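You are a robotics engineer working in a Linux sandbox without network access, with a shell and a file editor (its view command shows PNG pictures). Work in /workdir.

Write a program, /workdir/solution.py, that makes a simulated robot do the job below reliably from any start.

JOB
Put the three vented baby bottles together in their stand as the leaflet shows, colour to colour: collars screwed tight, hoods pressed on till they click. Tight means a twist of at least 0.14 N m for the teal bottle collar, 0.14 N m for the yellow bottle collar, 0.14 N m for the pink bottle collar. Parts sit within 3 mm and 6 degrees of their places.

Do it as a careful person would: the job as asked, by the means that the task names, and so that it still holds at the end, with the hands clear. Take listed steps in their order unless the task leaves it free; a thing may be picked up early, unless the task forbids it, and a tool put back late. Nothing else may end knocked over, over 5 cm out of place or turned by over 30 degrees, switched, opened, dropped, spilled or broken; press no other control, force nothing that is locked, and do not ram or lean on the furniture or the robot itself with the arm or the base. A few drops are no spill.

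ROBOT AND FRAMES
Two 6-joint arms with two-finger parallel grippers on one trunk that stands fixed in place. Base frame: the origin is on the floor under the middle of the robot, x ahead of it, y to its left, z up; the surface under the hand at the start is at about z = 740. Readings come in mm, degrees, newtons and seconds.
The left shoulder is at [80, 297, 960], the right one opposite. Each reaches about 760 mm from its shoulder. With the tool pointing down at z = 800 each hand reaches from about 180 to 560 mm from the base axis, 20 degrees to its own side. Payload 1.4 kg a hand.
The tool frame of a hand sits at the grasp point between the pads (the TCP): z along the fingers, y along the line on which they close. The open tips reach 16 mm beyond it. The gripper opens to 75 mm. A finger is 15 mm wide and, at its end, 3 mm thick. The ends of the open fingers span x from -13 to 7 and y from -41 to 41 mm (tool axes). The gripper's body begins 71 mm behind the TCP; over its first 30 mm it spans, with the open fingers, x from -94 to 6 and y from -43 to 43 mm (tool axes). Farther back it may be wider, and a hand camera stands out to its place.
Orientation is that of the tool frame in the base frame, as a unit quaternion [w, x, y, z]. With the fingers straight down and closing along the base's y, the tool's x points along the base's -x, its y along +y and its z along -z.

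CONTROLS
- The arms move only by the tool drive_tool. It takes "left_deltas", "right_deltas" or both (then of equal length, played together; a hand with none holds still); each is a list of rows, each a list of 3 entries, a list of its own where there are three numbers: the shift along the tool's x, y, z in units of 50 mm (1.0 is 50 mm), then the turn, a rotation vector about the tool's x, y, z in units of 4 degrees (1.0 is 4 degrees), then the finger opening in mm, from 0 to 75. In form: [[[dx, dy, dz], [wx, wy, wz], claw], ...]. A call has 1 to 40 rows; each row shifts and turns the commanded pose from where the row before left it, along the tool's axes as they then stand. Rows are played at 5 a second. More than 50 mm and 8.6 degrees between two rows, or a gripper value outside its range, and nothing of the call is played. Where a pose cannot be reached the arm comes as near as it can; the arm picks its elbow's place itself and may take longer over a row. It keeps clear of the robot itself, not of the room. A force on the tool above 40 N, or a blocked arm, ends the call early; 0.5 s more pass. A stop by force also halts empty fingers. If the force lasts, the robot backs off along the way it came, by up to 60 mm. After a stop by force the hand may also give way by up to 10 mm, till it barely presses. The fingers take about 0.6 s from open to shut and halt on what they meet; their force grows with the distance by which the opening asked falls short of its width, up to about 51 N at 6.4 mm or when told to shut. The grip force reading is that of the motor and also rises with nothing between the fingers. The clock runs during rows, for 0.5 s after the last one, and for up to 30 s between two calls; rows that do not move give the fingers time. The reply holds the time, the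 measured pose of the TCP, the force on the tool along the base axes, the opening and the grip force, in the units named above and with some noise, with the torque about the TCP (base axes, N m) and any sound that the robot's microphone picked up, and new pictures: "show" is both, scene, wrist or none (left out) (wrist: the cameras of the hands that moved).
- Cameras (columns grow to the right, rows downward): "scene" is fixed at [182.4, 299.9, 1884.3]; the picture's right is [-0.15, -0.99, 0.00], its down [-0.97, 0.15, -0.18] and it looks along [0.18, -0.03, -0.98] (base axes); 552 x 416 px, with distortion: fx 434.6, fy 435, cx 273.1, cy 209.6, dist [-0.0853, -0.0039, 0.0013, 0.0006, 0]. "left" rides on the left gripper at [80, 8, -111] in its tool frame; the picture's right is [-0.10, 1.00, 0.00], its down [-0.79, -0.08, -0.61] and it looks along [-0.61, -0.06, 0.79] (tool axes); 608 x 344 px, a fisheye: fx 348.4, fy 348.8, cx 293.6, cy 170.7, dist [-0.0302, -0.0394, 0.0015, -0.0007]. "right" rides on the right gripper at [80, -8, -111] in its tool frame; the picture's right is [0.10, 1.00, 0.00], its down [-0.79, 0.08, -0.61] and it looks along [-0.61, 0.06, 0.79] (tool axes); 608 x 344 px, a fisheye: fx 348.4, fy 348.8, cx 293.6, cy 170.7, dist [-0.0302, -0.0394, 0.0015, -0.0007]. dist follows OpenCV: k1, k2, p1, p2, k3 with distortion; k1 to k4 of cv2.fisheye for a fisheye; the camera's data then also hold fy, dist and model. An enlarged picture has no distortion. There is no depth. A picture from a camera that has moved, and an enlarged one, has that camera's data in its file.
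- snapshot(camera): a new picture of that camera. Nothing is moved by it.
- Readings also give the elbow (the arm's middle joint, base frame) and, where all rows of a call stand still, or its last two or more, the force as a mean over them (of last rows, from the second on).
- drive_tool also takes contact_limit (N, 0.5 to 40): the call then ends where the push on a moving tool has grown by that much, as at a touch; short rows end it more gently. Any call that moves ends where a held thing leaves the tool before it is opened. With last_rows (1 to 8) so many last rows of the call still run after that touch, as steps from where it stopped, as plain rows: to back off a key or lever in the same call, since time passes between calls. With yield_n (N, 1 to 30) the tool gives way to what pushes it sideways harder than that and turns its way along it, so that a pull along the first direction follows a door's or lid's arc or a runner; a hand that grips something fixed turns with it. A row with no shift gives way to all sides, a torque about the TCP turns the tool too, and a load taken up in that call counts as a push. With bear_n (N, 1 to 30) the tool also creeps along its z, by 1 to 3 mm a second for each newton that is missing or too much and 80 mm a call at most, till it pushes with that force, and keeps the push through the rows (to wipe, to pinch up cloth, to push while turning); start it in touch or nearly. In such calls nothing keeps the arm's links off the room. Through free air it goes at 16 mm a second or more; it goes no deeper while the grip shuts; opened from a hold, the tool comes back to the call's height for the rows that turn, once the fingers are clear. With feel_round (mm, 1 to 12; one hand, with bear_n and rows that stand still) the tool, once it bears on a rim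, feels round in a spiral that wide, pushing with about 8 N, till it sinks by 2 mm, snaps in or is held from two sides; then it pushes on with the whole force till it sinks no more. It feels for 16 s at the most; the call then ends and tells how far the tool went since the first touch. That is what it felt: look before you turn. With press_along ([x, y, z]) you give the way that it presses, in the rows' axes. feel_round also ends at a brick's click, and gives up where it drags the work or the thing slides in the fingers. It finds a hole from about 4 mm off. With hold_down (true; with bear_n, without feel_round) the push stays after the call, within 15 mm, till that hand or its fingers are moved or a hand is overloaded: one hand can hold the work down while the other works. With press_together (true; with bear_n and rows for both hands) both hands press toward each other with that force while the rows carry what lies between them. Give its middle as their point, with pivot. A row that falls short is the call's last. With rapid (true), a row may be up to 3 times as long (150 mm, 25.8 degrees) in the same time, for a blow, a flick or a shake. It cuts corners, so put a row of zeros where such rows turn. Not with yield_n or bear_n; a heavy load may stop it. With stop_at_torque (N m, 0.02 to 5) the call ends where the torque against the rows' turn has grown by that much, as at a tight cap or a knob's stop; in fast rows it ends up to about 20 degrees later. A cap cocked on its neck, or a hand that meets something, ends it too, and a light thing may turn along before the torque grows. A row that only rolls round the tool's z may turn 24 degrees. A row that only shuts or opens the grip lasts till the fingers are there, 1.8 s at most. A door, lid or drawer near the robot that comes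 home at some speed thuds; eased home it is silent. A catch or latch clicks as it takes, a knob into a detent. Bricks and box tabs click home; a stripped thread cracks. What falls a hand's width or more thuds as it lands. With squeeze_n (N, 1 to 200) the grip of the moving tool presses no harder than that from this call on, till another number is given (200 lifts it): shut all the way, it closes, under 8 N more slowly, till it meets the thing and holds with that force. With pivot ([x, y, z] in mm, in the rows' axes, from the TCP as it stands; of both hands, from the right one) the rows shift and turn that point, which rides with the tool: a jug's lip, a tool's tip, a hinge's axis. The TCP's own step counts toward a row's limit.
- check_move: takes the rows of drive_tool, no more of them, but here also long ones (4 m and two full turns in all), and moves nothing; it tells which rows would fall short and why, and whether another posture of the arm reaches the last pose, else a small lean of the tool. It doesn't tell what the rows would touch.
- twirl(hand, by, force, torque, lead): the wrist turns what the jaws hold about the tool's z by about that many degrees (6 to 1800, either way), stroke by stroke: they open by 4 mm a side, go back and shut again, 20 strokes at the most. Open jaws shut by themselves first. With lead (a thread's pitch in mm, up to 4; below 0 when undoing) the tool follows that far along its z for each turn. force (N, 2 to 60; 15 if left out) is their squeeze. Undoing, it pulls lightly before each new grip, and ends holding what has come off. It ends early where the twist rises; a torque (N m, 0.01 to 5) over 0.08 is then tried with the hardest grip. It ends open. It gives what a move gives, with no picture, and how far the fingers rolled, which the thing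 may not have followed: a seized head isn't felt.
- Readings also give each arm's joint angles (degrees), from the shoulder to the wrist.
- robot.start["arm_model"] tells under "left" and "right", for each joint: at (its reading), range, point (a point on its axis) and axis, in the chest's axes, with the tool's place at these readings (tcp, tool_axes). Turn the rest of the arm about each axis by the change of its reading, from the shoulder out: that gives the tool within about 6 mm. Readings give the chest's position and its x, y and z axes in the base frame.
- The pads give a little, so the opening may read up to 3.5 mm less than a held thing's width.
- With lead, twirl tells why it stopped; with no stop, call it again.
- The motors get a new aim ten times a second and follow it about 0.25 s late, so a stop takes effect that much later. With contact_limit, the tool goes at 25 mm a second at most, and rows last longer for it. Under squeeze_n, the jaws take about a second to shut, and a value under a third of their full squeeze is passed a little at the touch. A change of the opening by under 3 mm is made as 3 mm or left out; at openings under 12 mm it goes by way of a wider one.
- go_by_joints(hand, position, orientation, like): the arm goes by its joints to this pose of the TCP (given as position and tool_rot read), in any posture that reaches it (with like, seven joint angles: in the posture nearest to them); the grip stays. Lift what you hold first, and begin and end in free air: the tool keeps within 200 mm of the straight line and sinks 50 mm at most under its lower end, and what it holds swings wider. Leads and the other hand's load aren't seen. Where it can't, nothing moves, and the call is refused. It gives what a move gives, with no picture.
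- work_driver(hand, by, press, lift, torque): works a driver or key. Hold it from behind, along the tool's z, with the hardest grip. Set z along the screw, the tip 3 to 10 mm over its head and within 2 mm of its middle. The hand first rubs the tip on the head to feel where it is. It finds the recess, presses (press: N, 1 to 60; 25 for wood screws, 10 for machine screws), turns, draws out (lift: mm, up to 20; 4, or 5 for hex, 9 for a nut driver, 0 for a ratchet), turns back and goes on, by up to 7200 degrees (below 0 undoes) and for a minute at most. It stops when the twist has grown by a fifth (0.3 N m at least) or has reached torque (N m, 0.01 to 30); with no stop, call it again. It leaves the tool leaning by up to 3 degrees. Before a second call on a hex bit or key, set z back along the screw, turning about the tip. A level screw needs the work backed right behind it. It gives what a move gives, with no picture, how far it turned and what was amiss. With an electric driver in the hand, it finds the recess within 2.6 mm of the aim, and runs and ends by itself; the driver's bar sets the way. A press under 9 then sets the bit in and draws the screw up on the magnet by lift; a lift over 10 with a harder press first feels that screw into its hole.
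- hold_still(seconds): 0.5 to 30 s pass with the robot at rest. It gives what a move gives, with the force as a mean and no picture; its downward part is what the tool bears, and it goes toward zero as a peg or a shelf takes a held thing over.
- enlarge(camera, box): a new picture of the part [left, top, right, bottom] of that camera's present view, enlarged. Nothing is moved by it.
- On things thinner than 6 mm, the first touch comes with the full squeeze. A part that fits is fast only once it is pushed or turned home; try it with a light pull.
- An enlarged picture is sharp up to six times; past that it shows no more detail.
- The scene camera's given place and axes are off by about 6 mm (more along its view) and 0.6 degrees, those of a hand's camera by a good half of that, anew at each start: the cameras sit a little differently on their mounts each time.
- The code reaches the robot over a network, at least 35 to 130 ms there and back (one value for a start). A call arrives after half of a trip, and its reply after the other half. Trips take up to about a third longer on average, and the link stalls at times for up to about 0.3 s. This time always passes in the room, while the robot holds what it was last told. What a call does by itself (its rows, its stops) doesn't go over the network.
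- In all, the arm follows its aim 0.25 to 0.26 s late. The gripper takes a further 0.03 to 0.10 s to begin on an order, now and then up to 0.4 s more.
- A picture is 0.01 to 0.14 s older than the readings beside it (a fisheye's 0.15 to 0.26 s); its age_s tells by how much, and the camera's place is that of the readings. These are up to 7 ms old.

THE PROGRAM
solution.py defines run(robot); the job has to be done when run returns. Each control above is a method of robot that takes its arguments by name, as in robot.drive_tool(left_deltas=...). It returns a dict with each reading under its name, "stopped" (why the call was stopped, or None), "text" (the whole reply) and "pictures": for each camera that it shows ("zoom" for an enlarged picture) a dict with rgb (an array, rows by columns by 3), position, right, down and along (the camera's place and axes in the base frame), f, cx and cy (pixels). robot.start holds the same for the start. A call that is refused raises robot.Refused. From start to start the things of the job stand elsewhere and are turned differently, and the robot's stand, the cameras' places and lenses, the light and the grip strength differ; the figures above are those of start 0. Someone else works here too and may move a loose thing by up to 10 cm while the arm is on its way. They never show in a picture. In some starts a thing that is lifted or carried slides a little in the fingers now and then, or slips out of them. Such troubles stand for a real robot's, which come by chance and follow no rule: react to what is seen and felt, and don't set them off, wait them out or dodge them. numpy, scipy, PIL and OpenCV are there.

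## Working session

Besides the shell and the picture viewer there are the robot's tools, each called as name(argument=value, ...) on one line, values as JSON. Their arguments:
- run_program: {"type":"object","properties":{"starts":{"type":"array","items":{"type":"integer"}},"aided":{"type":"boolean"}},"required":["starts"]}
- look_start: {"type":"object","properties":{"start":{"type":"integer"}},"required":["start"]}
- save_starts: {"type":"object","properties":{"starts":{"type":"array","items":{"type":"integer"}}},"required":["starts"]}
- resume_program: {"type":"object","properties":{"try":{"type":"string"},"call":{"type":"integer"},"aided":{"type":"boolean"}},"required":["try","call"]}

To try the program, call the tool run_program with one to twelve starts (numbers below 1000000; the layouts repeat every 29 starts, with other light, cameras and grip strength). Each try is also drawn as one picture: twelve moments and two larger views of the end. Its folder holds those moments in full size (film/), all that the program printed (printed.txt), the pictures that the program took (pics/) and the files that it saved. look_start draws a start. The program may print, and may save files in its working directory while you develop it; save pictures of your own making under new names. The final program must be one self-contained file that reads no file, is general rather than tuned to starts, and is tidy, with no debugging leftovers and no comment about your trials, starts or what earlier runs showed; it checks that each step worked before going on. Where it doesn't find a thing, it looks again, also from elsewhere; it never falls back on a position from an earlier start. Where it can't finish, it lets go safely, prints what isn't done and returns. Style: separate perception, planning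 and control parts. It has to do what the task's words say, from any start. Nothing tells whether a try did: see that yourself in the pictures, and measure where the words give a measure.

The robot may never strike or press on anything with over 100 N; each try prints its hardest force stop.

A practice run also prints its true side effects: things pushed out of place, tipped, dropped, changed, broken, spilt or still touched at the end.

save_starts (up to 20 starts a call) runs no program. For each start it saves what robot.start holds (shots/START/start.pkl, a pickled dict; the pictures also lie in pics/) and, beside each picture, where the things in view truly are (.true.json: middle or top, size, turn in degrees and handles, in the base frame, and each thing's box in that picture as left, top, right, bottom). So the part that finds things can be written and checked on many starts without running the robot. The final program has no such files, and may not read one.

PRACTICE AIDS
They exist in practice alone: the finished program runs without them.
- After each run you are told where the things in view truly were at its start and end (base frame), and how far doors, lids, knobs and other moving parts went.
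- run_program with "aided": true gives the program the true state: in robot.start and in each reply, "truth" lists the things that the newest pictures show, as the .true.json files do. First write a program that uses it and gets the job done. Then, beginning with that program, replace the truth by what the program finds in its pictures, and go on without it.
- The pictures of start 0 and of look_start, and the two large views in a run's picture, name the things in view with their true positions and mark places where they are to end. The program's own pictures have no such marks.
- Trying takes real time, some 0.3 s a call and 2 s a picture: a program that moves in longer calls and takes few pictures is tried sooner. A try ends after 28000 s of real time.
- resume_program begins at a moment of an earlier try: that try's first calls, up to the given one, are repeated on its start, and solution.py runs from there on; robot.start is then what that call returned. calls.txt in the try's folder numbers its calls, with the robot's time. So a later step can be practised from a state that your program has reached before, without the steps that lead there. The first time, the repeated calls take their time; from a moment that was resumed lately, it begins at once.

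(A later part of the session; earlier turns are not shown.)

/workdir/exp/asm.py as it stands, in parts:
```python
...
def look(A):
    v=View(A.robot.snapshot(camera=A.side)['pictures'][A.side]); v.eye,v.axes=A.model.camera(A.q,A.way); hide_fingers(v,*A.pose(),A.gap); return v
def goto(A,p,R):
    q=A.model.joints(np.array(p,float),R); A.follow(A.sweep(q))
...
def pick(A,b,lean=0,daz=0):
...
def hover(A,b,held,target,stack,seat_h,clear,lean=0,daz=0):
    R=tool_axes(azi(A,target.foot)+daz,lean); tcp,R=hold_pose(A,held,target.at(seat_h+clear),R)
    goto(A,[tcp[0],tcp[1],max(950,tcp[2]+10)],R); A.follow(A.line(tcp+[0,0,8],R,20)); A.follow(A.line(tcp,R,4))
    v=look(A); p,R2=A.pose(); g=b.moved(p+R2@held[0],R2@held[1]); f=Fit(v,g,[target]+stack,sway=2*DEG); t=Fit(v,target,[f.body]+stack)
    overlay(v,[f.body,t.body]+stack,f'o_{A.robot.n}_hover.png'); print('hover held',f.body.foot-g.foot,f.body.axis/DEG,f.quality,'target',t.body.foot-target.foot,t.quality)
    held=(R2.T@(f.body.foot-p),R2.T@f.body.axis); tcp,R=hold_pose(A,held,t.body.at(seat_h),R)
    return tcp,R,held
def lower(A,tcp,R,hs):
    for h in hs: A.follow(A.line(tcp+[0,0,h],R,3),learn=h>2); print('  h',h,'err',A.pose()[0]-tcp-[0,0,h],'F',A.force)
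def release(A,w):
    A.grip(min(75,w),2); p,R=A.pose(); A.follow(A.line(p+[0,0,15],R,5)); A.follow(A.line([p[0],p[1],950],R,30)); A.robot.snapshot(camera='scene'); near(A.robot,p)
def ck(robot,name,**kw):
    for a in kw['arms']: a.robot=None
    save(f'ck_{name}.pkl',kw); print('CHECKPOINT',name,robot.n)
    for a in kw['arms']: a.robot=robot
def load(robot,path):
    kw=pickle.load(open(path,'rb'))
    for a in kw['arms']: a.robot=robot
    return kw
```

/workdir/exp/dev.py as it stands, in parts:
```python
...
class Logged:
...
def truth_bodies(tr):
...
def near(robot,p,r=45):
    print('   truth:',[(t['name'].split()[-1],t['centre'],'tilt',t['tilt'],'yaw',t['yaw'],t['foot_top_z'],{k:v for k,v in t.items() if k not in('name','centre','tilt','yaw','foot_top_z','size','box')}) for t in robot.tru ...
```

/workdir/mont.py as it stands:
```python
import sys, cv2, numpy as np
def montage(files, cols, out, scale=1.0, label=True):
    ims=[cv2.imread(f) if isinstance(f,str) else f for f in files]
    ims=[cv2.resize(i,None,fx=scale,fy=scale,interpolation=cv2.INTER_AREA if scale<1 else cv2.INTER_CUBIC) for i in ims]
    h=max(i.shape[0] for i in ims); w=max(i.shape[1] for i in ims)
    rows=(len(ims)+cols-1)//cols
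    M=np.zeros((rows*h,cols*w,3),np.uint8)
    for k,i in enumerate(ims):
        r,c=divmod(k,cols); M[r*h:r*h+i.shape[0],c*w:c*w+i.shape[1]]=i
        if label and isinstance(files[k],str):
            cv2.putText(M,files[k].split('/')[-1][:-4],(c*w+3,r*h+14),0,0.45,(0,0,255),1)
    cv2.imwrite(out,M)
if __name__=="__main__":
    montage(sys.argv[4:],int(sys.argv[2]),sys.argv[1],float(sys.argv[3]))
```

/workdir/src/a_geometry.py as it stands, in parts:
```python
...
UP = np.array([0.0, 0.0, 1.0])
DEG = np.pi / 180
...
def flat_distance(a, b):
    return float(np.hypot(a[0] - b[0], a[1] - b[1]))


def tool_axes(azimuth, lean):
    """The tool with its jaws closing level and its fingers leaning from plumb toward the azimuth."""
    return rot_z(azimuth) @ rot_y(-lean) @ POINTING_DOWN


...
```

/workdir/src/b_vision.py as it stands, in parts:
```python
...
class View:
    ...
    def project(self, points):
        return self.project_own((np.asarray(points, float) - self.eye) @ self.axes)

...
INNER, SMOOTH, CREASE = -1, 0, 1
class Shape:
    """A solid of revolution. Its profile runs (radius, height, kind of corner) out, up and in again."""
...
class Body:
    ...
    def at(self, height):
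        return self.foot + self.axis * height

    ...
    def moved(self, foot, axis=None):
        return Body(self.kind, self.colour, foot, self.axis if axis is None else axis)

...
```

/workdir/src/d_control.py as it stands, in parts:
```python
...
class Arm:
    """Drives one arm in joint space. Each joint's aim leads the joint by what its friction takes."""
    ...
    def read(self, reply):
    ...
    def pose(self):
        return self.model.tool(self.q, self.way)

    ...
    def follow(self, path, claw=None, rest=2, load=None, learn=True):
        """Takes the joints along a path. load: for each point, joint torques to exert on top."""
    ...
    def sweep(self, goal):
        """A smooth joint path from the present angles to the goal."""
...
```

```bash
cd /workdir && cat src/b_vision.py src/d_control.py
```

```text
# ======================================================================================
# Perception, part 1: pictures, the shapes of the parts, and fitting the one to the other.
# ======================================================================================

class View:
    """A picture and the pose of the camera that took it."""

    def __init__(self, picture):
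        self.rgb = picture["rgb"]
        self.size = np.array(self.rgb.shape[1::-1])
        self.focal = np.array([picture["f"], picture.get("fy", picture["f"])])
        self.centre = np.array([picture["cx"], picture["cy"]])
        self.lens, self.distortion = picture.get("model"), picture.get("dist")
        self.eye = np.array(picture["position"], float)
        u, _, v = np.linalg.svd(np.array([picture["right"], picture["down"], picture["along"]]).T)
        self.axes = u @ v
        self.lab = cv2.cvtColor(self.rgb.astype(np.float32) / 255, cv2.COLOR_RGB2Lab)
        self.hidden = np.zeros(self.rgb.shape[:2], np.float32)
        self._slopes = None

    def project(self, points):
        return self.project_own((np.asarray(points, float) - self.eye) @ self.axes)

    def project_own(self, points):
        """Pixels of points given in the camera's own axes."""
        xy = points[..., :2] / np.maximum(points[..., 2:], 1e-3)
        r2, k = (xy ** 2).sum(-1, keepdims=True), self.distortion
        if self.lens == "fisheye":
            r = np.sqrt(r2) + 1e-9
            t = np.minimum(np.arctan(r), 1.25)
            xy = xy / r * t * (1 + t ** 2 * (k[0] + t ** 2 * (k[1] + t ** 2 * (k[2] + t ** 2 * k[3]))))
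        elif self.lens == "radial":
            r2, x, y = np.minimum(r2, 1.5), xy[..., :1], xy[..., 1:]
            xy = xy * (1 + r2 * (k[0] + r2 * (k[1] + r2 * k[4]))) + np.concatenate(
                [2 * k[2] * x * y + k[3] * (r2 + 2 * x * x), k[2] * (r2 + 2 * y * y) + 2 * k[3] * x * y], -1)
        return xy * self.focal + self.centre

    def shows(self, pixels, margin=0):
        return ((pixels >= margin) & (pixels <= self.size - 1 - margin)).all(-1)

    def clear(self, pixels, margin=0):
        """Whether these pixels are in the picture and not covered by the robot."""
        return self.shows(pixels, margin) & (sample(self.hidden, pixels) < 0.1)

    def pixel_size(self, point):
        return np.linalg.norm(point - self.eye) / self.focal[0]

    def pull(self, points, normals):
        """How far each point's pixel moves along its normal for 1 mm along the three axes."""
        moved = self.project(points[:, None] + 0.01 * np.eye(3)) - self.project(points)[:, None]
        return np.einsum("nij,nj->ni", moved, normals) / 0.01

    def slopes(self):
        if self._slopes is None:
            smooth = cv2.GaussianBlur(self.lab, (0, 0), 1.2)
            self._slopes = cv2.Sobel(smooth, cv2.CV_32F, 1, 0) / 8, cv2.Sobel(smooth, cv2.CV_32F, 0, 1) / 8
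        return self._slopes

    def hide(self, corners, margin):
        """Marks the convex body with these corners as covering the picture."""
        between = np.linspace(0, 1, 5)[:, None, None, None]
        points = (corners[:, None] * between + corners[None] * (1 - between)).reshape(-1, 3)
        points = points[(points - self.eye) @ self.axes[:, 2] > 10]
        if len(points):
            hull = cv2.convexHull(np.clip(self.project(points), -3000, 3000).astype(np.int32))
            cv2.fillConvexPoly(self.hidden, hull, 1.0)
            cv2.polylines(self.hidden, [hull], True, 1.0, 2 * margin + 1)


def sample(image, pixels):
    """The image's values at pixels of any array shape."""
    flat = np.asarray(pixels, np.float32).reshape(-1, 2)
    padded = np.zeros((len(flat) // 1024 + 1, 1024, 2), np.float32)
    padded.reshape(-1, 2)[:len(flat)] = flat
    values = cv2.remap(image, padded, None, cv2.INTER_LINEAR, borderMode=cv2.BORDER_REPLICATE)
    return values.reshape((-1,) + image.shape[2:])[:len(flat)].reshape(pixels.shape[:-1] + image.shape[2:])


INNER, SMOOTH, CREASE = -1, 0, 1


class Shape:
    """A solid of revolution. Its profile runs (radius, height, kind of corner) out, up and in again."""

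    def __init__(self, profile):
        profile = np.array(profile, float)
        self.corners, self.kinds = profile[:, :2], profile[:, 2]
        self.radius, self.height = self.corners.max(0)
        self.sides = np.roll(self.corners, -1, 0) - self.corners
        self.normals = unit(self.sides[:, ::-1] * [1, -1])
        section = np.zeros((int(self.height * 4) + 12, int(self.radius * 4) + 12), np.uint8)
        cv2.fillPoly(section, [np.round((self.corners * 4 + [0, 4]) * 16).astype(np.int32)], 1, shift=4)
        self.section = cv2.erode(section, np.ones((3, 3), np.uint8), borderType=cv2.BORDER_REPLICATE) > 0

    def contains(self, points):
        column = (np.hypot(points[..., 0], points[..., 1]) * 4 + 0.5).astype(int)
        row = (points[..., 2] * 4 + 4.5).astype(int)
        return self.section[np.clip(row, 0, len(self.section) - 1), np.minimum(column, self.section.shape[1] - 1)]

    def edges(self, eye, spacing):
        """Points, tangents and normals of the edges that face the eye, and which of them are outline."""
        away, bearing = np.hypot(eye[0], eye[1]) + 1e-9, np.arctan2(eye[1], eye[0])
        rows = []
        for i, (r, h) in enumerate(self.corners):
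            if self.kinds[i] == INNER:
                continue
            count = max(8, int(2 * np.pi * r / spacing))
            angles = (np.arange(count) + 0.5) * 2 * np.pi / count
            below, above = (n[0] * (away * np.cos(angles) - r) + n[1] * (eye[2] - h) > 0
                            for n in (self.normals[i - 1], self.normals[i]))
            keep = (below ^ above) | (below & above & (self.kinds[i] == CREASE))
            normal = unit(self.normals[i - 1] + self.normals[i])
            rows += [(r, h, a, *normal, 0, 1, 0, outline) for a, outline in zip(angles[keep], (below ^ above)[keep])]
            normal, side = self.normals[i], self.sides[i]
            if self.kinds[(i + 1) % len(self.kinds)] != INNER and normal[0] > 0.05:
                cosine = (normal[0] * r - normal[1] * (eye[2] - h)) / (normal[0] * away)
                count = int(np.linalg.norm(side) / spacing + 0.7) if abs(cosine) < 1 else 0
                rows += [(*(self.corners[i] + side * (k + 0.5) / count), sign * np.arccos(cosine), *normal,
                          side[0], 0, side[1], 1) for k in range(count) for sign in (-1, 1)]
        r, h, angle, normal_out, normal_up, along_out, along_round, along_up, outline = np.array(rows).T[..., None]
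        out = np.hstack([np.cos(angle + bearing), np.sin(angle + bearing), 0 * angle])
        tangents = unit(along_out * out + along_round * np.cross(UP, out) + along_up * UP)
        return r * out + h * UP, tangents, normal_out * out + normal_up * UP, outline[:, 0] > 0


SHAPES = {
    "well": Shape([(0, 0, INNER), (31, 0, INNER), (31, 7, CREASE), (31, 31.2, CREASE), (30.2, 32, SMOOTH),
                   (28.2, 32, SMOOTH), (26.8, 30, CREASE), (26.8, 7, CREASE), (0, 7, INNER)]),
    "bottle": Shape([(0, 0, INNER), (23.1, 0, SMOOTH), (26, 2.8, SMOOTH), (26.05, 74, CREASE), (26.1, 79.5, CREASE),
                     (23.8, 87.1, SMOOTH), (19.4, 92.1, SMOOTH), (19.8, 96.2, SMOOTH), (20, 105, SMOOTH),
                     (19.4, 108, CREASE), (17, 108, CREASE), (17, 92, INNER), (24, 80, INNER), (24, 3, INNER),
                     (0, 3, INNER)]),
    "vent": Shape([(0, 0, INNER), (3.9, 0, SMOOTH), (4, 66, SMOOTH), (18.9, 70.5, SMOOTH), (19.1, 72, CREASE),
                   (13, 72, SMOOTH), (13, 74.6, CREASE), (12, 75.6, SMOOTH), (7, 75.6, SMOOTH), (7, 85.9, CREASE),
                   (6, 87, SMOOTH), (0, 87, INNER)]),
    "teat": Shape([(0, 0, INNER), (19.1, 0, SMOOTH), (19.1, 2, CREASE), (15.2, 2, CREASE), (15.4, 12, SMOOTH),
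                   (13.7, 19.1, SMOOTH), (8, 25.2, SMOOTH), (5, 29.9, SMOOTH), (5.7, 35.7, SMOOTH),
                   (4.6, 38.4, SMOOTH), (3.5, 39.8, SMOOTH), (0, 40, INNER)]),
    "collar": Shape([(21, 0, INNER), (24.6, 0, SMOOTH), (24.6, 13.8, CREASE), (22.6, 13.8, SMOOTH),
                     (22.6, 18.8, CREASE), (21.3, 20, SMOOTH), (16, 20.1, CREASE), (16, 17, INNER), (21, 17, INNER)]),
    "hood": Shape([(0, 0, INNER), (25.2, 0, SMOOTH), (25.1, 21.7, SMOOTH), (23.5, 32, SMOOTH), (18.5, 40.3, SMOOTH),
                   (11.1, 44.4, SMOOTH), (0, 45, INNER)]),
}


class Body:
    """A part with its place: the middle of its foot and the direction of its axis."""

    def __init__(self, kind, colour, foot, axis=UP):
        self.kind, self.colour, self.shape = kind, colour, SHAPES[kind]
        self.foot, self.axis = np.array(foot, float), np.array(axis, float)

    def __repr__(self):
        return f"{self.colour} {self.kind}" if self.colour else self.kind

    def at(self, height):
        return self.foot + self.axis * height

    def middle(self):
        return self.at(self.shape.height / 2)

    def axes(self):
        return swing(UP, self.axis)

    def moved(self, foot, axis=None):
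        return Body(self.kind, self.colour, foot, self.axis if axis is None else axis)

    def screens(self, points, eye):
        """Which of the points this body hides from the eye."""
        rays, to_middle = unit(eye - points), self.middle() - points
        bound = np.hypot(self.shape.radius, self.shape.height / 2)
        nearest = (to_middle * rays).sum(1)
        crossing = ((to_middle ** 2).sum(1) - nearest ** 2 < bound ** 2) & (nearest > -bound)
        if crossing.any():
            steps, axes = nearest[crossing, None] + np.arange(-bound, bound), self.axes()
            trail = ((points[crossing] - self.foot) @ axes)[:, None] + steps[..., None] * (rays[crossing] @ axes)[:, None]
            crossing[crossing] = (self.shape.contains(trail) & (steps > 0.5)).any(1)
        return crossing


class Edges:
    """Points on edges in space, with their pixels and their directions in a view."""

    def __init__(self, view, points, tangents, outward, outline):
        self.points, self.outline = points, outline
        self.pixels = view.project(points)
        self.along = unit(view.project(points + 0.1 * tangents) - self.pixels)
        across = self.along[:, ::-1] * [1, -1]
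        flipped = ((view.project(points + 0.1 * outward) - self.pixels) * across).sum(1) < 0
        self.across = np.where(flipped[:, None], -across, across)

    @staticmethod
    def of(view, body, others=(), spacing=4.0):
        """The edges of a body that a view can show, some pixels apart."""
        axes = body.axes()
        points, tangents, outward, outline = body.shape.edges((view.eye - body.foot) @ axes,
                                                              spacing * view.pixel_size(body.middle()))
        points, tangents, outward = body.foot + points @ axes.T, tangents @ axes.T, outward @ axes.T
        seen = view.clear(view.project(points), 3) & ((points - view.eye) @ view.axes[:, 2] > 20)
        for screen in (body, *others):
            seen[seen] = ~screen.screens(points[seen] + 0.3 * outward[seen], view.eye)
        return Edges(view, points[seen], tangents[seen], outward[seen], outline[seen])

    def __len__(self):
        return len(self.points)

    def match(self, view, reach):
        """For each point, how far off the picture's edge lies (pixels) and how plain that edge is (0 to 1)."""
        steps = np.arange(-reach - 1.5, reach + 1.51, 0.5)
        lines = self.pixels[:, None] + steps[:, None] * self.across[:, None]
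        colours = sum(sample(view.lab, lines + k * self.along[:, None]) for k in (-1, 0, 1)) / 3
        slope, steps = np.linalg.norm(colours[:, 4:] - colours[:, :-4], axis=2), steps[2:-2]
        peaks = (slope[:, 1:-1] >= slope[:, :-2]) & (slope[:, 1:-1] > slope[:, 2:])
        merit = peaks * np.sqrt(slope[:, 1:-1]) * np.exp(-0.5 * (steps[1:-1] / reach) ** 2)
        best, each = merit.argmax(1) + 1, np.arange(len(self))
        before, peak, after = slope[each, best - 1], slope[each, best], slope[each, best + 1]
        offsets = steps[best] + 0.25 * (before - after) / np.minimum(before - 2 * peak + after, -1e-6)
        return np.clip(offsets, -reach, reach), np.clip((peak - 2.5) / 8, 0, 1) * (merit.max(1) > 0)

    def evidence(self, view, pixels):
        """The mean strength (0 to 1) of the picture's edges across these edges, were they at these pixels."""
        slope_x, slope_y = (sample(s, pixels) for s in view.slopes())
        across = np.linalg.norm(slope_x * self.across[:, :1] + slope_y * self.across[:, 1:], axis=-1)
        along = np.linalg.norm(slope_x * self.along[:, :1] + slope_y * self.along[:, 1:], axis=-1)
        weights = np.where(self.outline, 1.0, 0.5)
        return (np.clip(across - along, 0, 4) * view.clear(pixels)) @ weights / (4 * weights.sum())


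def robust_step(design, offsets, weights, scale, prior, prior_pull):
    """One outlier-proof least-squares step; returns it and the information that the data gave."""
    step = np.zeros(design.shape[1])
    for _ in range(4):
        trusted = weights / (1 + ((offsets - design @ step) / scale) ** 2)
        information = design.T @ (design * trusted[:, None])
        step = np.linalg.solve(information + prior, design.T @ (trusted * offsets) + prior @ prior_pull)
    return step, information


class Fit:
    """A body fitted to a view. quality is the share of its outline that the picture bears out."""

    def __init__(self, view, guess, others=(), spread=(3, 3, 3), sway=0.0, reaches=(5, 3, 2, 1.5)):
        self.body, self.quality, self.count = guess.moved(guess.foot), 0.0, 0
        prior = np.diag(1 / np.r_[spread, max(sway, 1e-5), max(sway, 1e-5), max(sway, 1e-5)] ** 2)
        total = np.zeros(6)
        for reach in reaches:
            edges = Edges.of(view, self.body, others)
            if edges.outline.sum() < 8:
                return
            offsets, weights = edges.match(view, reach)
            pull, middle = view.pull(edges.points, edges.across), self.body.middle()
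            design = np.hstack([pull, np.cross(edges.points - middle, pull)])
            step, self.information = robust_step(design, offsets, weights * np.where(edges.outline, 1, 0.4),
                                                 reach / 3, prior, -total)
            total += step
            axis = turn(step[3:]) @ self.body.axis
            self.body = guess.moved(middle + step[:3] - axis * guess.shape.height / 2, axis)
        agrees = (np.abs(offsets - design @ step) < 0.8) * np.minimum(2 * weights, 1)
        self.count, self.quality = int(edges.outline.sum()), float(agrees[edges.outline].mean())


FINGER_OUTLINE = np.array([(7, 23.8, -50.9), (6.8, 16.6, -32.7), (6.9, 10.1, -17.7), (6.6, 7.5, -10.4),
                           (6.7, 2.9, 15.3), (7, 1.8, 15.9), (6, 0, 16.1), (-4.3, 0, 15.9), (-17.6, 0, 1),
                           (-37.4, 1.4, -20.7)])
FINGER_PIECES = [np.array(corners, float) for corners in (
    [(7, 0, 16), (7, 2.8, 16), (-4.3, 0, 16), (7, 7.5, -10), (-27, 0, -10), (7, 0, -10)],
    [(7, 7.5, -10), (-27, 0, -10), (7, 0, -10), (7, 27, -56), (7, 0, -56), (-66, 0, -50)],
    [(8, 28, -54), (8, -50, -62), (-92, -50, -62), (-92, 28, -54), (8, 28, -90), (8, -50, -90)])]


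def hide_fingers(view, tcp, axes, gap):
    for side in (-1, 1):
        for piece in FINGER_PIECES:
            view.hide(tcp + ((piece + [0, gap / 2, 0]) * [1, side, 1]) @ axes.T, 3)


# ======================================================================================
# Control: one soft arm with friction in its joints.
# ======================================================================================

class Arm:
    """Drives one arm in joint space. Each joint's aim leads the joint by what its friction takes."""

    STIFFNESS = np.array([80.0, 80.0, 80.0, 10.0, 10.0, 10.0])
    FRICTION = np.array([0.33, 0.45, 1.15, 1.2, 0.92, 0.85]) * DEG
    FRICTION_BY_LOAD = np.array([0, 0.13, 0, 0.15, 0, 0]) * DEG
    SAG = np.array([0, -0.25, 0, -0.1, 0, 0]) * DEG
    LEAST_STEP = np.array([0.03, 0.03, 0.03, 0.06, 0.08, 0.15]) * DEG

    def __init__(self, robot, side):
        self.robot, self.side = robot, side
        self.model = ArmModel(side)
        self.read(robot.start)
        self.aim = forward(side, self.q)
        self.way = np.zeros(6)
        self.learnt = np.zeros((3, 6))
        self.claw = self.gap

    def read(self, reply):
        side, s = self.side, SIDES[self.side]
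        j = reply[side + "_joint angles"]
        q = np.array([s * j[0], j[1], j[3], j[4], s * (j[5] - 90), s * j[6]]) * DEG
        shifts = jacobian(side, q)[:3]
        missing = np.array(reply[side + "_position"]) - forward(side, q)[0]
        self.q = q + shifts.T @ np.linalg.solve(shifts @ shifts.T + np.eye(3) * (0.2 / (0.03 * DEG)) ** 2, missing)
        self.gap = reply[side + "_finger_gap"]
        self.grip_force = reply[side + "_finger_force"]
        self.force = np.array(reply[side + "_wrist_force"])
        self.moment = np.array(reply[side + "_moment"])
        self.text = reply["text"]

    def pose(self):
        return self.model.tool(self.q, self.way)

    def aimed_joints(self):
        return inverse(self.side, *self.aim)

    def lead(self, q, way):
        friction = self.FRICTION + self.FRICTION_BY_LOAD * np.abs(weight_torques(self.side, q))
        return self.SAG + way * friction + self.learnt[way.astype(int), np.arange(6)]

    def play(self, aims, claws=None, **options):
        """Sends joint aims, one to a row, and returns why the robot stopped early, if it did."""
        rows, poses = [], []
        tcp, axes = self.aim
        for q, claw in zip(aims, claws or [self.claw] * len(aims)):
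            goal, goal_axes = forward(self.side, q)
            shift, spin = goal - tcp, turn_of(axes.T @ goal_axes)
            parts = int(max(np.linalg.norm(shift) / 49, np.linalg.norm(spin) / (8.5 * DEG))) + 1
            for _ in range(parts):
                rows.append([(axes.T @ shift / parts / 50).tolist(), (spin / parts / (4 * DEG)).tolist(), float(claw)])
                tcp, axes = tcp + shift / parts, axes @ turn(spin / parts)
                poses.append((tcp, axes))
        for first in range(0, len(rows), 40):
            last = min(first + 40, len(rows)) - 1
            reply = self.robot.drive_tool(**{self.side + "_deltas": rows[first:last + 1]}, **options)
            self.aim, self.claw = poses[last], rows[last][2]
            self.read(reply)
            if reply["stopped"]:
                return reply["stopped"]
        return None

    def follow(self, path, claw=None, rest=2, load=None, learn=True):
        """Takes the joints along a path. load: for each point, joint torques to exert on top."""
        aims, before, lead = [], self.q, self.aimed_joints() - self.q
        moved = np.zeros(6, bool)
        for k, q in enumerate(path):
            going = np.abs(q - before) > self.LEAST_STEP
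            self.way = np.where(going, np.sign(q - before), self.way)
            moved |= going
            before = np.where(going, q, before)
            lead = np.where(moved, self.lead(q, self.way), lead)
            aims.append(before + lead + (0 if load is None else load[k] / self.STIFFNESS))
        aims += aims[-1:] * rest
        stopped = self.play(aims, None if claw is None else [claw] * len(aims))
        if learn and not stopped:
            short = np.clip(before - self.q, -0.7 * DEG, 0.7 * DEG)
            self.learnt[self.way.astype(int), np.arange(6)] += 0.5 * short * moved
        return stopped

    def line(self, tcp, axes, step=10.0):
        """A joint path along a straight line from the present pose."""
        start, start_axes = self.pose()
        spin = turn_of(axes @ start_axes.T)
        count = int(max(np.linalg.norm(tcp - start) / step, np.linalg.norm(spin) / (6 * DEG))) + 1
        goal = self.model.joints(tcp, axes, self.way)
        if goal is None:
            return None
        way = np.where(np.abs(goal - self.q) > 0.25 * DEG, np.sign(goal - self.q), self.way)
        path = [self.model.joints(start + (tcp - start) * t, turn(spin * t) @ start_axes, way)
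                for t in np.r_[np.arange(1, count), count - 0.5, count - 0.2, count] / count]
        return None if any(q is None for q in path) else path

    def sweep(self, goal):
        """A smooth joint path from the present angles to the goal."""
        ends = [forward(self.side, self.q + (goal - self.q) * t) for t in np.linspace(0, 1, 7)]
        length = sum(max(np.linalg.norm(a[0] - b[0]) / 34, np.linalg.norm(turn_of(a[1].T @ b[1])) / (6 * DEG))
                     for a, b in zip(ends, ends[1:]))
        count = int(length) + 2
        speed = np.minimum(np.minimum(np.arange(count) + 1, count - np.arange(count)), 3)
        return [self.q + (goal - self.q) * t for t in np.cumsum(speed) / speed.sum()]

    def grip(self, opening, rows=1, **options):
        return self.play([self.aimed_joints()] * rows, [opening] * rows, **options)
```

```bash
cd /workdir && cat exp/dev.py exp/asm.py exp/e5.py mk.sh; ls runs runs/008_start0 runs/008_start0/pics | head -80
```

```text
import pickle, time, re
np.set_printoptions(precision=2,suppress=True,linewidth=200)
class Logged:
    def __init__(s,robot): s.r=robot; s.start=robot.start; s.Refused=robot.Refused; s.truth=robot.start.get('truth'); s.n=0; s.clock=0
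    def __getattr__(s,name):
        f=getattr(s.r,name)
        def g(**kw):
            r=f(**kw); s.n+=1; s.last=r; s.clock=r.get('clock',s.clock)
            if 'truth' in r: s.truth=r['truth']
            extra=[l for l in r['text'].split('\n') if not re.match(r'(clock|left_|right_|chest|taken|left joints|right joints|[\d.]+ times)',l)]
            if extra or r['stopped']: print('   [%d %s]'%(s.n,name),r['stopped'],extra)
            return r
        return g
def show(A,tag=''):
    p,R=A.pose(); print(tag,'#%d'%A.robot.n,'p',p,'z',R[:,2]/DEG*[1,1,0],'lead',(A.aimed_joints()-A.q)/DEG,'F',A.force,'M',A.moment,'gap',A.gap,A.grip_force)
def save(name,obj): pickle.dump(obj,open(name,'wb'))
def overlay(view,bodies,name,scale=1.5):
    im=cv2.resize(view.rgb[...,::-1],None,fx=scale,fy=scale,interpolation=cv2.INTER_CUBIC).copy()
    for b in bodies:
        for u in Edges.of(view,b,[o for o in bodies if o is not b]).pixels: cv2.circle(im,tuple(np.round(((u+.5)*scale-.5)*16).astype(int)),11,(0,0,255),-1,cv2.LINE_AA,4)
    cv2.imwrite(name,im)
def truth_bodies(tr):
    out=[]
    for t in tr:
        c=np.array(t['centre']); n=t['name']
        if n=='bottle stand':
            for k,col in zip((-1,0,1),('teal','yellow','pink')): out.append(Body('well',col,c-[0,0,16]+k*80*heading(t['yaw']*DEG)))
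        else:
            kind='collar' if 'collar' in n else 'hood' if 'hood' in n else 'bottle' if 'bottle' in n else 'vent' if 'vent' in n else 'teat'
            out.append(Body(kind,n.split()[0] if kind not in('vent','teat') else None,c-[0,0,SHAPES[kind].height/2]))
    return out
def near(robot,p,r=45):
    print('   truth:',[(t['name'].split()[-1],t['centre'],'tilt',t['tilt'],'yaw',t['yaw'],t['foot_top_z'],{k:v for k,v in t.items() if k not in('name','centre','tilt','yaw','foot_top_z','size','box')}) for t in robot.truth if flat_distance(t['centre'],p)<r])
G=np.array([1.,0,10]); HG=dict(bottle=64,vent=83.5,teat=10,collar=9,hood=13); WID=dict(bottle=52,vent=14,teat=31,collar=50,hood=50.5); SQ=dict(bottle=25,vent=15,teat=8,collar=25,hood=20)
def look(A):
    v=View(A.robot.snapshot(camera=A.side)['pictures'][A.side]); v.eye,v.axes=A.model.camera(A.q,A.way); hide_fingers(v,*A.pose(),A.gap); return v
def goto(A,p,R):
    q=A.model.joints(np.array(p,float),R); A.follow(A.sweep(q))
def azi(A,p): d=p-arm_base(A.side); return np.arctan2(d[1],d[0])
def pick(A,b,lean=0,daz=0):
    R=tool_axes(azi(A,b.foot)+daz,lean); tcp=b.at(HG[b.kind])-R@G; up=b.shape.height-HG[b.kind]+22
    goto(A,[tcp[0],tcp[1],930],R); A.follow(A.line(tcp+[0,0,up+10],R,25),claw=min(75,WID[b.kind]+22)); A.follow(A.line(tcp+[0,0,up],R,5))
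    v=look(A); f=Fit(v,b); print('pick',b,'seen',f.body.foot-b.foot,f.quality); b=f.body; tcp=b.at(HG[b.kind])-R@G
    A.follow(A.line(tcp+[0,0,10],R,7)); A.follow(A.line(tcp+[0,0,3],R,3)); A.follow(A.line(tcp,R,3)); print('  err',A.pose()[0]-tcp)
    A.grip(WID[b.kind]+6); A.grip(0,2,squeeze_n=SQ[b.kind]); show(A,'gripped'); p,R2=A.pose(); held=(R2.T@(b.foot-p),R2.T@UP)
    A.follow(A.line(p+[0,0,25],R,8)); v=look(A); p,R2=A.pose(); f=Fit(v,b.moved(p+R2@held[0],R2@held[1]),sway=4*DEG); overlay(v,[f.body],f'o_{A.robot.n}_held.png')
    h2=(R2.T@(f.body.foot-p),R2.T@f.body.axis); print('  in hand',held[0],held[1]/DEG,'->',h2[0],h2[1]/DEG,f.quality); near(A.robot,p)
    A.follow(A.line([p[0],p[1],950],R,30)); return b,h2
def hold_pose(A,held,foot,R):
    R=swing(R@held[1],UP)@R; return foot-R@held[0],R
def hover(A,b,held,target,stack,seat_h,clear,lean=0,daz=0):
    R=tool_axes(azi(A,target.foot)+daz,lean); tcp,R=hold_pose(A,held,target.at(seat_h+clear),R)
    goto(A,[tcp[0],tcp[1],max(950,tcp[2]+10)],R); A.follow(A.line(tcp+[0,0,8],R,20)); A.follow(A.line(tcp,R,4))
    v=look(A); p,R2=A.pose(); g=b.moved(p+R2@held[0],R2@held[1]); f=Fit(v,g,[target]+stack,sway=2*DEG); t=Fit(v,target,[f.body]+stack)
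    overlay(v,[f.body,t.body]+stack,f'o_{A.robot.n}_hover.png'); print('hover held',f.body.foot-g.foot,f.body.axis/DEG,f.quality,'target',t.body.foot-target.foot,t.quality)
    held=(R2.T@(f.body.foot-p),R2.T@f.body.axis); tcp,R=hold_pose(A,held,t.body.at(seat_h),R)
    return tcp,R,held
def lower(A,tcp,R,hs):
    for h in hs: A.follow(A.line(tcp+[0,0,h],R,3),learn=h>2); print('  h',h,'err',A.pose()[0]-tcp-[0,0,h],'F',A.force)
def release(A,w):
    A.grip(min(75,w),2); p,R=A.pose(); A.follow(A.line(p+[0,0,15],R,5)); A.follow(A.line([p[0],p[1],950],R,30)); A.robot.snapshot(camera='scene'); near(A.robot,p)
def ck(robot,name,**kw):
    for a in kw['arms']: a.robot=None
    save(f'ck_{name}.pkl',kw); print('CHECKPOINT',name,robot.n)
    for a in kw['arms']: a.robot=robot
def load(robot,path):
    kw=pickle.load(open(path,'rb'))
    for a in kw['arms']: a.robot=robot
    return kw
def run(robot):
    robot=Logged(robot); E=pickle.load(open('/workdir/tmp/err0.pkl','rb'))
    A=Arm(robot,'left'); B=Arm(robot,'right'); A.model.errors=E['left']; B.model.errors=E['right']
    B.follow(B.sweep(np.array([0,-20,125,60,0,0])*DEG))
    T=truth_bodies(robot.truth); get=lambda k,p: min((b for b in T if b.kind==k),key=lambda b:flat_distance(b.foot,p))
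    well=get('well',(444,245))
    b,held=pick(A,get('bottle',(299,465)))
    tcp,R,held=hover(A,b,held,well,[],7,35); lower(A,tcp,R,(29,20,5,0,-4)); release(A,64)
    bottle=b.moved(well.at(7),UP)
    def exhibit(name):
        goto(A,[400,150,940],tool_axes(-25*DEG,0)); goto(B,[340,-60,870],tool_axes(65*DEG,58*DEG))
        c=look(B).project(A.pose()[0]-[0,0,20]); robot.enlarge(camera='right',box=[int(c[0]-55),max(0,int(c[1]-55)),int(c[0]+55),int(c[1]+55)]); print('exhibit',name,robot.n)
        B.follow(B.sweep(np.array([0,-20,125,60,0,0])*DEG))
    b,held=pick(A,get('vent',(335,330))); exhibit('vent')
    tcp,R,held=hover(A,b,held,bottle,[well],108-70.5,78); lower(A,tcp,R,(40,12,5,1,-2)); release(A,30)
    vent=b.moved(bottle.at(108-70.5),UP)
    b,held=pick(A,get('teat',(329,170))); exhibit('teat')
    tcp,R,held=hover(A,b,held,vent,[bottle,well],72,24); lower(A,tcp,R,(17,6,2,0,-2)); release(A,46)
    teat=b.moved(vent.at(72),UP)
    b,held=pick(A,get('collar',(385,6))); exhibit('collar')
    ck(robot,'collar',arms=[A,B],b=b,held=held,teat=teat,vent=vent,bottle=bottle,well=well,T=T)
    tcp,R,held=hover(A,b,held,teat,[vent,bottle,well],0,45); lower(A,tcp,R,(25,8,2,-2,-6,-10,-14)); look(A); near(robot,tcp)
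#!/bin/bash
cat "$@" > /workdir/solution.py && python3 -m py_compile /workdir/solution.py && echo built $(wc -l < /workdir/solution.py)
runs:
002_start1
003_start0
004_start0
005_start0
006_start0
007_start0
007_start3
008_start0

runs/008_start0:
calls.txt
film
film.png
o_12_held.png
o_17_hover.png
o_37_held.png
pics
printed.txt
solution.py

runs/008_start0/pics:
000_left.json
000_left.png
000_right.json
000_right.png
000_scene.json
000_scene.png
006_left.json
006_left.png
015_left.json
015_left.png
021_left.json
021_left.png
033_scene.json
033_scene.png
038_left.json
038_left.png
047_left.json
047_left.png
052_right.json
052_right.png
053_zoom.json
053_zoom.png
```

```bash
cd /workdir && cat runs/008_start0/printed.txt | cut -c1-400; python3 mont.py tmp/m.png 2 1.0 runs/008_start0/pics/053_zoom.png runs/008_start0/o_17_hover.png runs/008_start0/o_37_held.png start0/pics/000_scene.png
```

```text
pick yellow bottle seen [-0.53  0.19  0.48] 0.8646407723426819
  err [-0.45 -0.29 -0.25]
gripped #10 p [298.46 465.14 813.72] z [-0.11 -0.17 -0.  ] lead [ 0.24  1.14  0.68 -1.11  0.79  0.78] F [1.  0.7 3.6] M [0.08 0.07 0.01] gap 51.0 23.9
  in hand [-0.28  0.13 73.24] [  0.19  -0.07 -57.3 ] -> [ 0.19  0.39 73.14] [  0.32  -0.12 -57.29] 0.8650506734848022
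   truth: [('bottle', [298.0, 464.0, 818.0], 'tilt', 0, 'yaw', 74.0, [764.0, 873.0], {})]
hover held [-0.16  0.03 -0.  ] [ 0.15  0.21 57.3 ] 0.8651517033576965 target [ 0.59  1.2  -0.02] 0.9322034120559692
  h 29 err [ 0.41 -1.67  0.76] F [-0.2  0.6  2.2]
  h 20 err [ 0.27 -0.66  0.11] F [ 0.6 -1.2  0.9]
  h 5 err [-0.85 -0.4   0.24] F [ 0.7 -0.5  1.9]
  h 0 err [-1.02 -0.33  0.93] F [-0.6 -1.   4.7]
  h -4 err [-1.05 -0.27  4.83] F [-0.4 -0.7  6.8]
   truth: [('stand', [444.0, 245.0, 756.0], 'tilt', 0, 'yaw', 85.0, [740.0, 772.0], {}), ('bottle', [444.0, 246.0, 802.0], 'tilt', 0, 'yaw', 31.0, [748.0, 856.0], {})]
pick vent seen [-0.91 -0.26  3.58] 0.7257049679756165
  err [-0.31  0.09 -0.28]
gripped #35 p [333.76 330.   834.82] z [-0.13  0.14 -0.  ] lead [-0.04  1.03  0.52 -0.97 -0.39  0.88] F [0.6 0.5 4.8] M [-0.02  0.01  0.04] gap 13.0 13.4
  in hand [-0.49 -0.53 91.74] [  0.11   0.15 -57.3 ] -> [-2.93 -0.61 92.81] [  1.64   0.71 -57.27] 0.7849196195602417
   truth: [('tube', [337.0, 331.0, 809.0], 'tilt', 1, 'yaw', -121.0, [765.0, 852.0], {})]
exhibit vent 42
Traceback (most recent call last):
  File "solution.py", line 659, in run
    tcp,R,held=hover(A,b,held,bottle,[well],108-70.5,78); lower(A,tcp,R,(40,12,5,1,-2)); release(A,30)
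               ~~~~~^^^^^^^^^^^^^^^^^^^^^^^^^^^^^^^^^^^^
  File "solution.py", line 628, in hover
    goto(A,[tcp[0],tcp[1],max(950,tcp[2]+10)],R); A.follow(A.line(tcp+[0,0,8],R,20)); A.follow(A.line(tcp,R,4))
    ~~~~^^^^^^^^^^^^^^^^^^^^^^^^^^^^^^^^^^^^^^^^
  File "solution.py", line 613, in goto
    q=A.model.joints(np.array(p,float),R); A.follow(A.sweep(q))
                                                    ~~~~~~~^^^
  File "solution.py", line 565, in sweep
    ends = [forward(self.side, self.q + (goal - self.q) * t) for t in np.linspace(0, 1, 7)]
                                         ~~~~~^~~~~~~~
TypeError: unsupported operand type(s) for -: 'NoneType' and 'float'
```

View /workdir/tmp/m.png

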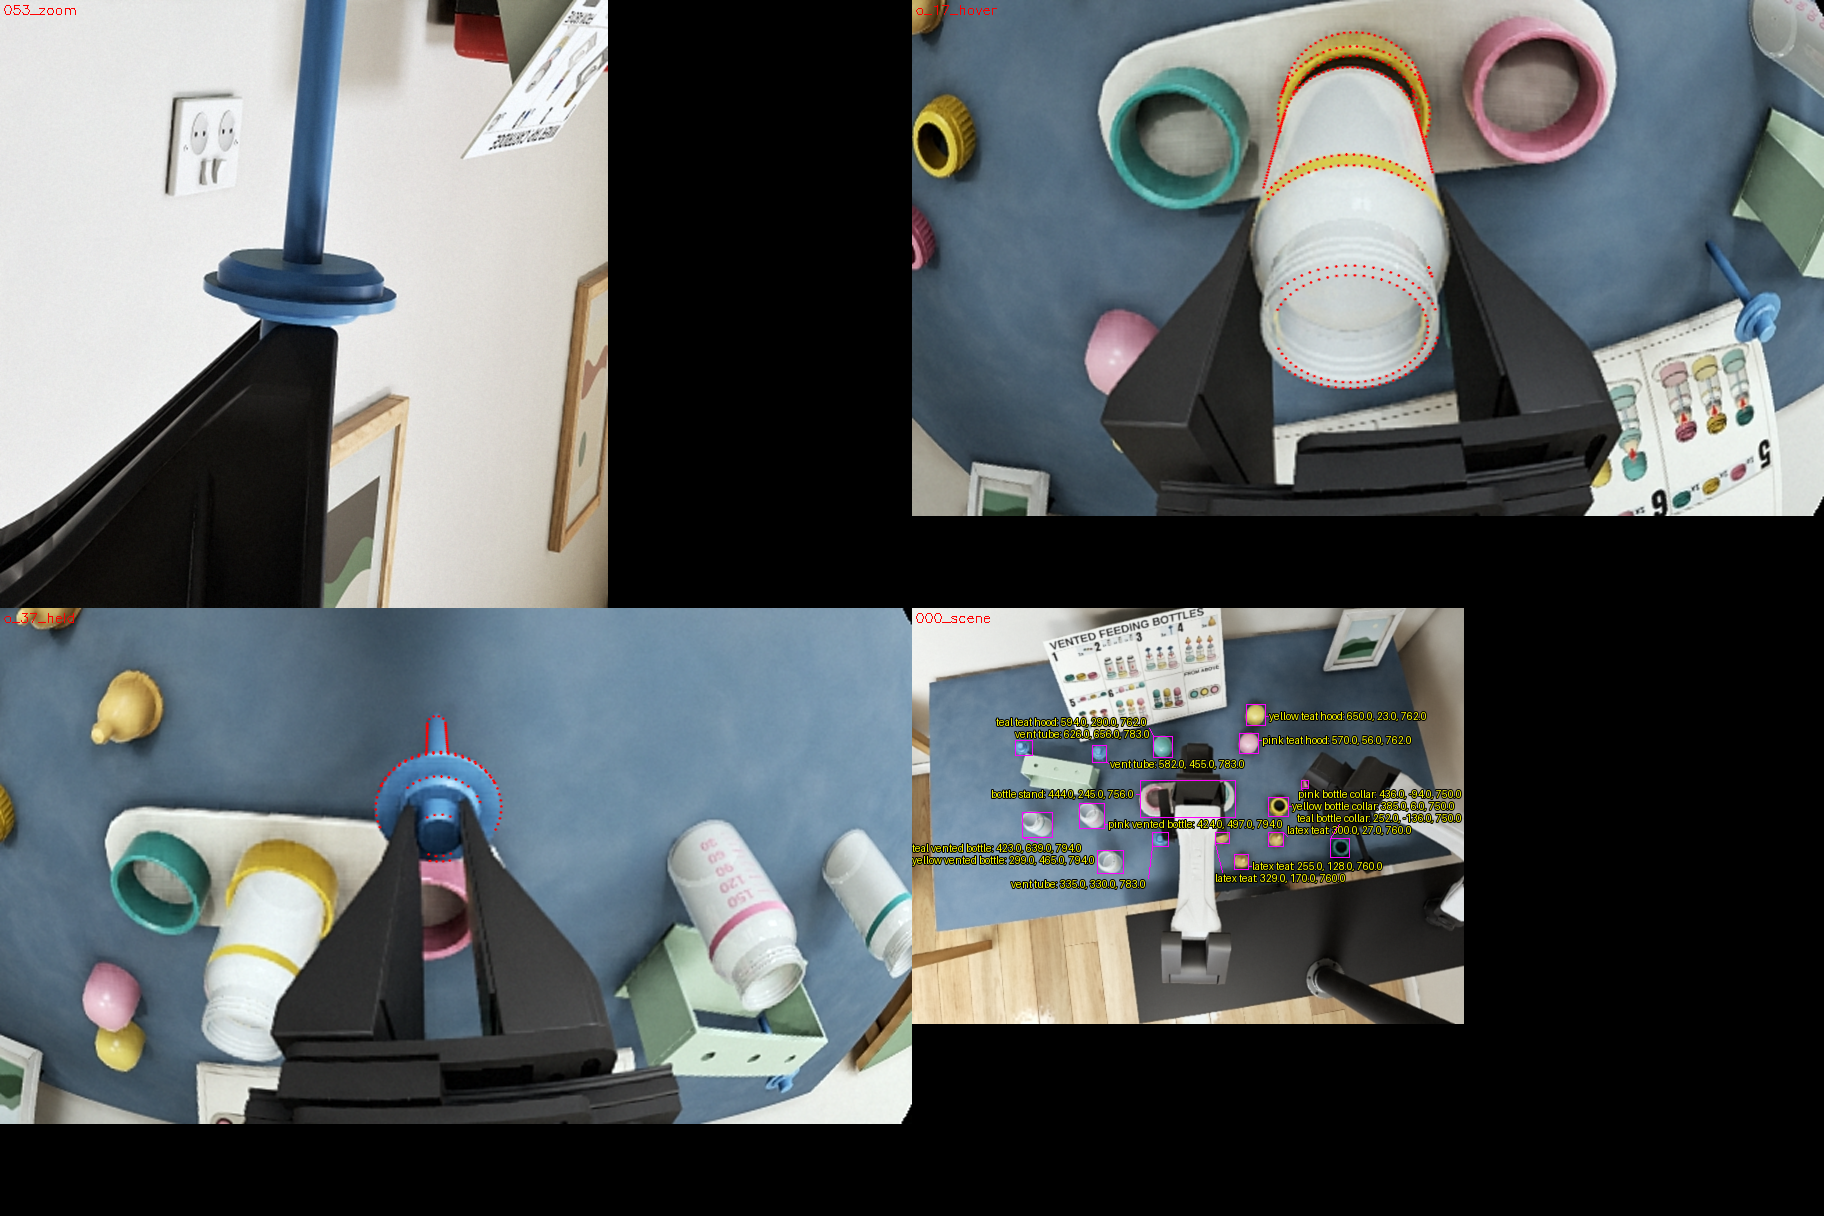

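```bash
cd /workdir && python3 - <<'E'
import re
s=open('src/b_vision.py').read()
old=s[s.index('    "vent": Shape('):s.index('    "teat": Shape(')]
new='''    "vent": Shape([(0, 0, INNER), (3.9, 0, SMOOTH), (4, 65, CREASE), (14.6, 65, SMOOTH), (16.4, 67, SMOOTH),
                   (16.4, 70, CREASE), (19, 70, SMOOTH), (19, 71.6, CREASE), (13, 71.6, SMOOTH), (13, 74.2, CREASE),
                   (12, 75.2, SMOOTH), (7, 75.2, SMOOTH), (7, 85.9, CREASE), (6, 87, SMOOTH), (0, 87, INNER)]),
'''
s=s.replace(old,new).replace("(26.8, 7, CREASE), (0, 7, INNER)","(26.8, 8, CREASE), (0, 8, INNER)")
open('src/b_vision.py','w').write(s)
E
cat > exp/e5.py <<'E'
def run(robot):
    robot=Logged(robot); E=pickle.load(open('/workdir/tmp/err0.pkl','rb'))
    A=Arm(robot,'left'); B=Arm(robot,'right'); A.model.errors=E['left']; B.model.errors=E['right']
    B.follow(B.sweep(np.array([0,-20,125,60,0,0])*DEG))
    T=truth_bodies(robot.truth); get=lambda k,p: min((b for b in T if b.kind==k),key=lambda b:flat_distance(b.foot,p))
    well=get('well',(444,245))
    b,held=pick(A,get('bottle',(299,465)))
    tcp,R,held=hover(A,b,held,well,[],8,35); lower(A,tcp,R,(29,20,5,0,-3)); release(A,64)
    bottle=b.moved(well.at(8),UP)
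    def exhibit(name):
        goto(A,[400,150,940],tool_axes(-25*DEG,0)); goto(B,[340,-60,870],tool_axes(65*DEG,58*DEG))
        c=look(B).project(A.pose()[0]-[0,0,20]); robot.enlarge(camera='right',box=[int(c[0]-55),max(0,int(c[1]-55)),int(c[0]+55),int(c[1]+55)]); print('exhibit',name,robot.n)
        B.follow(B.sweep(np.array([0,-20,125,60,0,0])*DEG))
    b,held=pick(A,get('vent',(335,330)),lean=15*DEG)
    tcp,R,held=hover(A,b,held,bottle,[well],108-70,78,lean=15*DEG); lower(A,tcp,R,(40,12,5,1,-2)); release(A,30)
    vent=b.moved(bottle.at(108-70),UP)
    b,held=pick(A,get('teat',(329,170))); exhibit('teat')
    tcp,R,held=hover(A,b,held,vent,[bottle,well],71.6,24); lower(A,tcp,R,(17,6,2,0,-2)); release(A,46)
    teat=b.moved(vent.at(71.6),UP)
    b,held=pick(A,get('collar',(385,6))); exhibit('collar')
    tcp,R,held=hover(A,b,held,teat,[vent,bottle,well],0,45); lower(A,tcp,R,(25,8,2))
    ck(robot,'collar',arms=[A,B],b=b,held=held,teat=teat,vent=vent,bottle=bottle,well=well,T=T,tcp=tcp,R=R)
    lower(A,tcp,R,(-2,-6,-10,-14)); look(A); near(robot,tcp)
E
./mk.sh src/a_geometry.py src/b_vision.py src/d_control.py exp/dev.py exp/asm.py exp/e5.py
```

```text
built 667
```

run_program(starts=[0], aided=true)

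```text
start 0: the program crashed; ended at 138 s after 81 calls; force stops 0; side effects: none; picture: runs/009_start0/film.png
truly, at the start (base frame, mm): bottle stand middle [444.0, 245.0, 756.0], turned 85.0 degrees; teal vented bottle middle [423.0, 639.0, 794.0], turned 60.0 degrees; vent tube middle [626.0, 656.0, 783.0], turned 173.0 degrees; latex teat middle [300.0, 27.0, 760.0], turned 37.0 degrees; yellow vented bottle middle [299.0, 465.0, 794.0], turned 74.0 degrees; vent tube middle [582.0, 455.0, 783.0], turned 102.0 degrees; latex teat middle [329.0, 170.0, 760.0], turned -167.0 degrees; pink vented bottle middle [424.0, 497.0, 794.0], turned -78.0 degrees; vent tube middle [335.0, 330.0, 783.0], turned -121.0 degrees; latex teat middle [255.0, 128.0, 760.0], turned 61.0 degrees; teal bottle collar middle [252.0, -136.0, 750.0], turned -161.0 degrees; teal teat hood middle [594.0, 290.0, 762.0], turned -146.0 degrees; yellow bottle collar middle [385.0, 6.0, 750.0], turned -10.0 degrees; yellow teat hood middle [650.0, 23.0, 762.0], turned 76.0 degrees; pink bottle collar middle [436.0, -94.0, 750.0], turned -128.0 degrees; pink teat hood middle [570.0, 56.0, 762.0], turned -10.0 degrees
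truly, at the end (base frame, mm): bottle stand middle [444.0, 245.0, 756.0], turned 85.0 degrees; teal vented bottle middle [423.0, 639.0, 794.0], turned 60.0 degrees; vent tube middle [626.0, 656.0, 783.0], turned 173.0 degrees; latex teat middle [300.0, 27.0, 760.0], turned 37.0 degrees; yellow vented bottle middle [444.0, 245.0, 802.0], turned 32.0 degrees; vent tube middle [582.0, 455.0, 783.0], turned 102.0 degrees; latex teat middle [445.0, 245.0, 878.0], turned -150.0 degrees; pink vented bottle middle [424.0, 497.0, 794.0], turned -78.0 degrees; vent tube middle [445.0, 245.0, 827.0], turned -134.0 degrees; latex teat middle [255.0, 128.0, 760.0], turned 61.0 degrees; teal bottle collar middle [252.0, -136.0, 750.0], turned -161.0 degrees; teal teat hood middle [594.0, 290.0, 762.0], turned -146.0 degrees; yellow bottle collar middle [385.0, 6.0, 750.0], turned -10.0 degrees; yellow teat hood middle [650.0, 23.0, 762.0], turned 76.0 degrees; pink bottle collar middle [436.0, -94.0, 750.0], turned -128.0 degrees; pink teat hood middle [570.0, 56.0, 762.0], turned -10.0 degrees
err [0.21 0.34 0.57] F [0.6 1.  1.8]
  h -2 err [ 0.66 -0.1   2.32] F [0.6 0.4 5.8]
   truth: [('stand', [444.0, 245.0, 756.0], 'tilt', 0, 'yaw', 85.0, [740.0, 772.0], {}), ('bottle', [444.0, 245.0, 802.0], 'tilt', 0, 'yaw', 32.0, [748.0, 856.0], {}), ('tube', [445.0, 245.0, 827.0], 'tilt', 0, 'yaw', -134.0, [784.0, 871.0], {})]
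pick teat seen [ 0.3  -0.02  0.6 ] 0.8114297986030579
  err [ 1.14 -0.83  0.16]
gripped #60 p [330.77 168.97 760.28] z [ 0.07 -0.21 -0.  ] lead [-0.16  0.69  1.08 -1.11 -0.91 -0.45] F [1.  0.3 5.1] M [-0.03  0.09 -0.03] gap 25.2 6.1
  in hand [ 1.82  0.32 19.67] [ -0.15  -0.16 -57.3 ] -> [ 1.02  2.05 21.71] [ -0.95  -2.03 -57.25] 0.3732947111129761
   truth: [('teat', [332.0, 169.0, 785.0], 'tilt', 0, 'yaw', -168.0, [765.0, 805.0], {})]
exhibit teat 67
hover held [-0.46 -0.   -0.13] [ 1.29 -0.17 57.28] 0.47887325286865234 target [0.72 0.65 1.17] 0.8928571343421936
  h 17 err [ 0.45 -0.85  0.13] F [ 6.5 -0.9  0.8]
  h 6 err [ 0.38 -0.94  0.64] F [0.9 0.  1.2]
  h 2 err [-0.08 -0.8  -0.13] F [ 0.7 -0.3  1.3]
  h 0 err [ 0.61 -0.74  1.32] F [ 1.  -0.3  3.6]
  h -2 err [ 0.4  -0.65  3.07] F [ 1.2 -0.3  4.3]
   truth: [('stand', [444.0, 245.0, 756.0], 'tilt', 0, 'yaw', 85.0, [740.0, 772.0], {}), ('bottle', [444.0, 245.0, 802.0], 'tilt', 0, 'yaw', 32.0, [748.0, 856.0], {}), ('teat', [445.0, 245.0, 878.0], 'tilt', 0, 'yaw', -150.0, [858.0, 898.0], {}), ('tube', [445.0, 245.0, 827.0], 'tilt', 0, 'yaw', -134.0, [784.0, 871.0], {})]
Traceback (most recent call last):
  File "solution.py", line 664, in run
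    b,held=pick(A,get('collar',(385,6))); exhibit('collar')
           ~~~~^^^^^^^^^^^^^^^^^^^^^^^^^
  File "solution.py", line 617, in pick
    goto(A,[tcp[0],tcp[1],930],R); A.follow(A.line(tcp+[0,0,up+10],R,25),claw=min(75,WID[b.kind]+22)); A.follow(A.line(tcp+[0,0,up],R,5))
    ~~~~^^^^^^^^^^^^^^^^^^^^^^^^^
  File "solution.py", line 613, in goto
    q=A.model.joints(np.array(p,float),R); A.follow(A.sweep(q))
                                                    ~~~~~~~^^^
  File "solution.py", line 565, in sweep
    ends = [forward(self.side, self.q + (goal - self.q) * t) for t in np.linspace(0, 1, 7)]
                                         ~~~~~^~~~~~~~
TypeError: unsupported operand type(s) for -: 'NoneType' and 'float'
```

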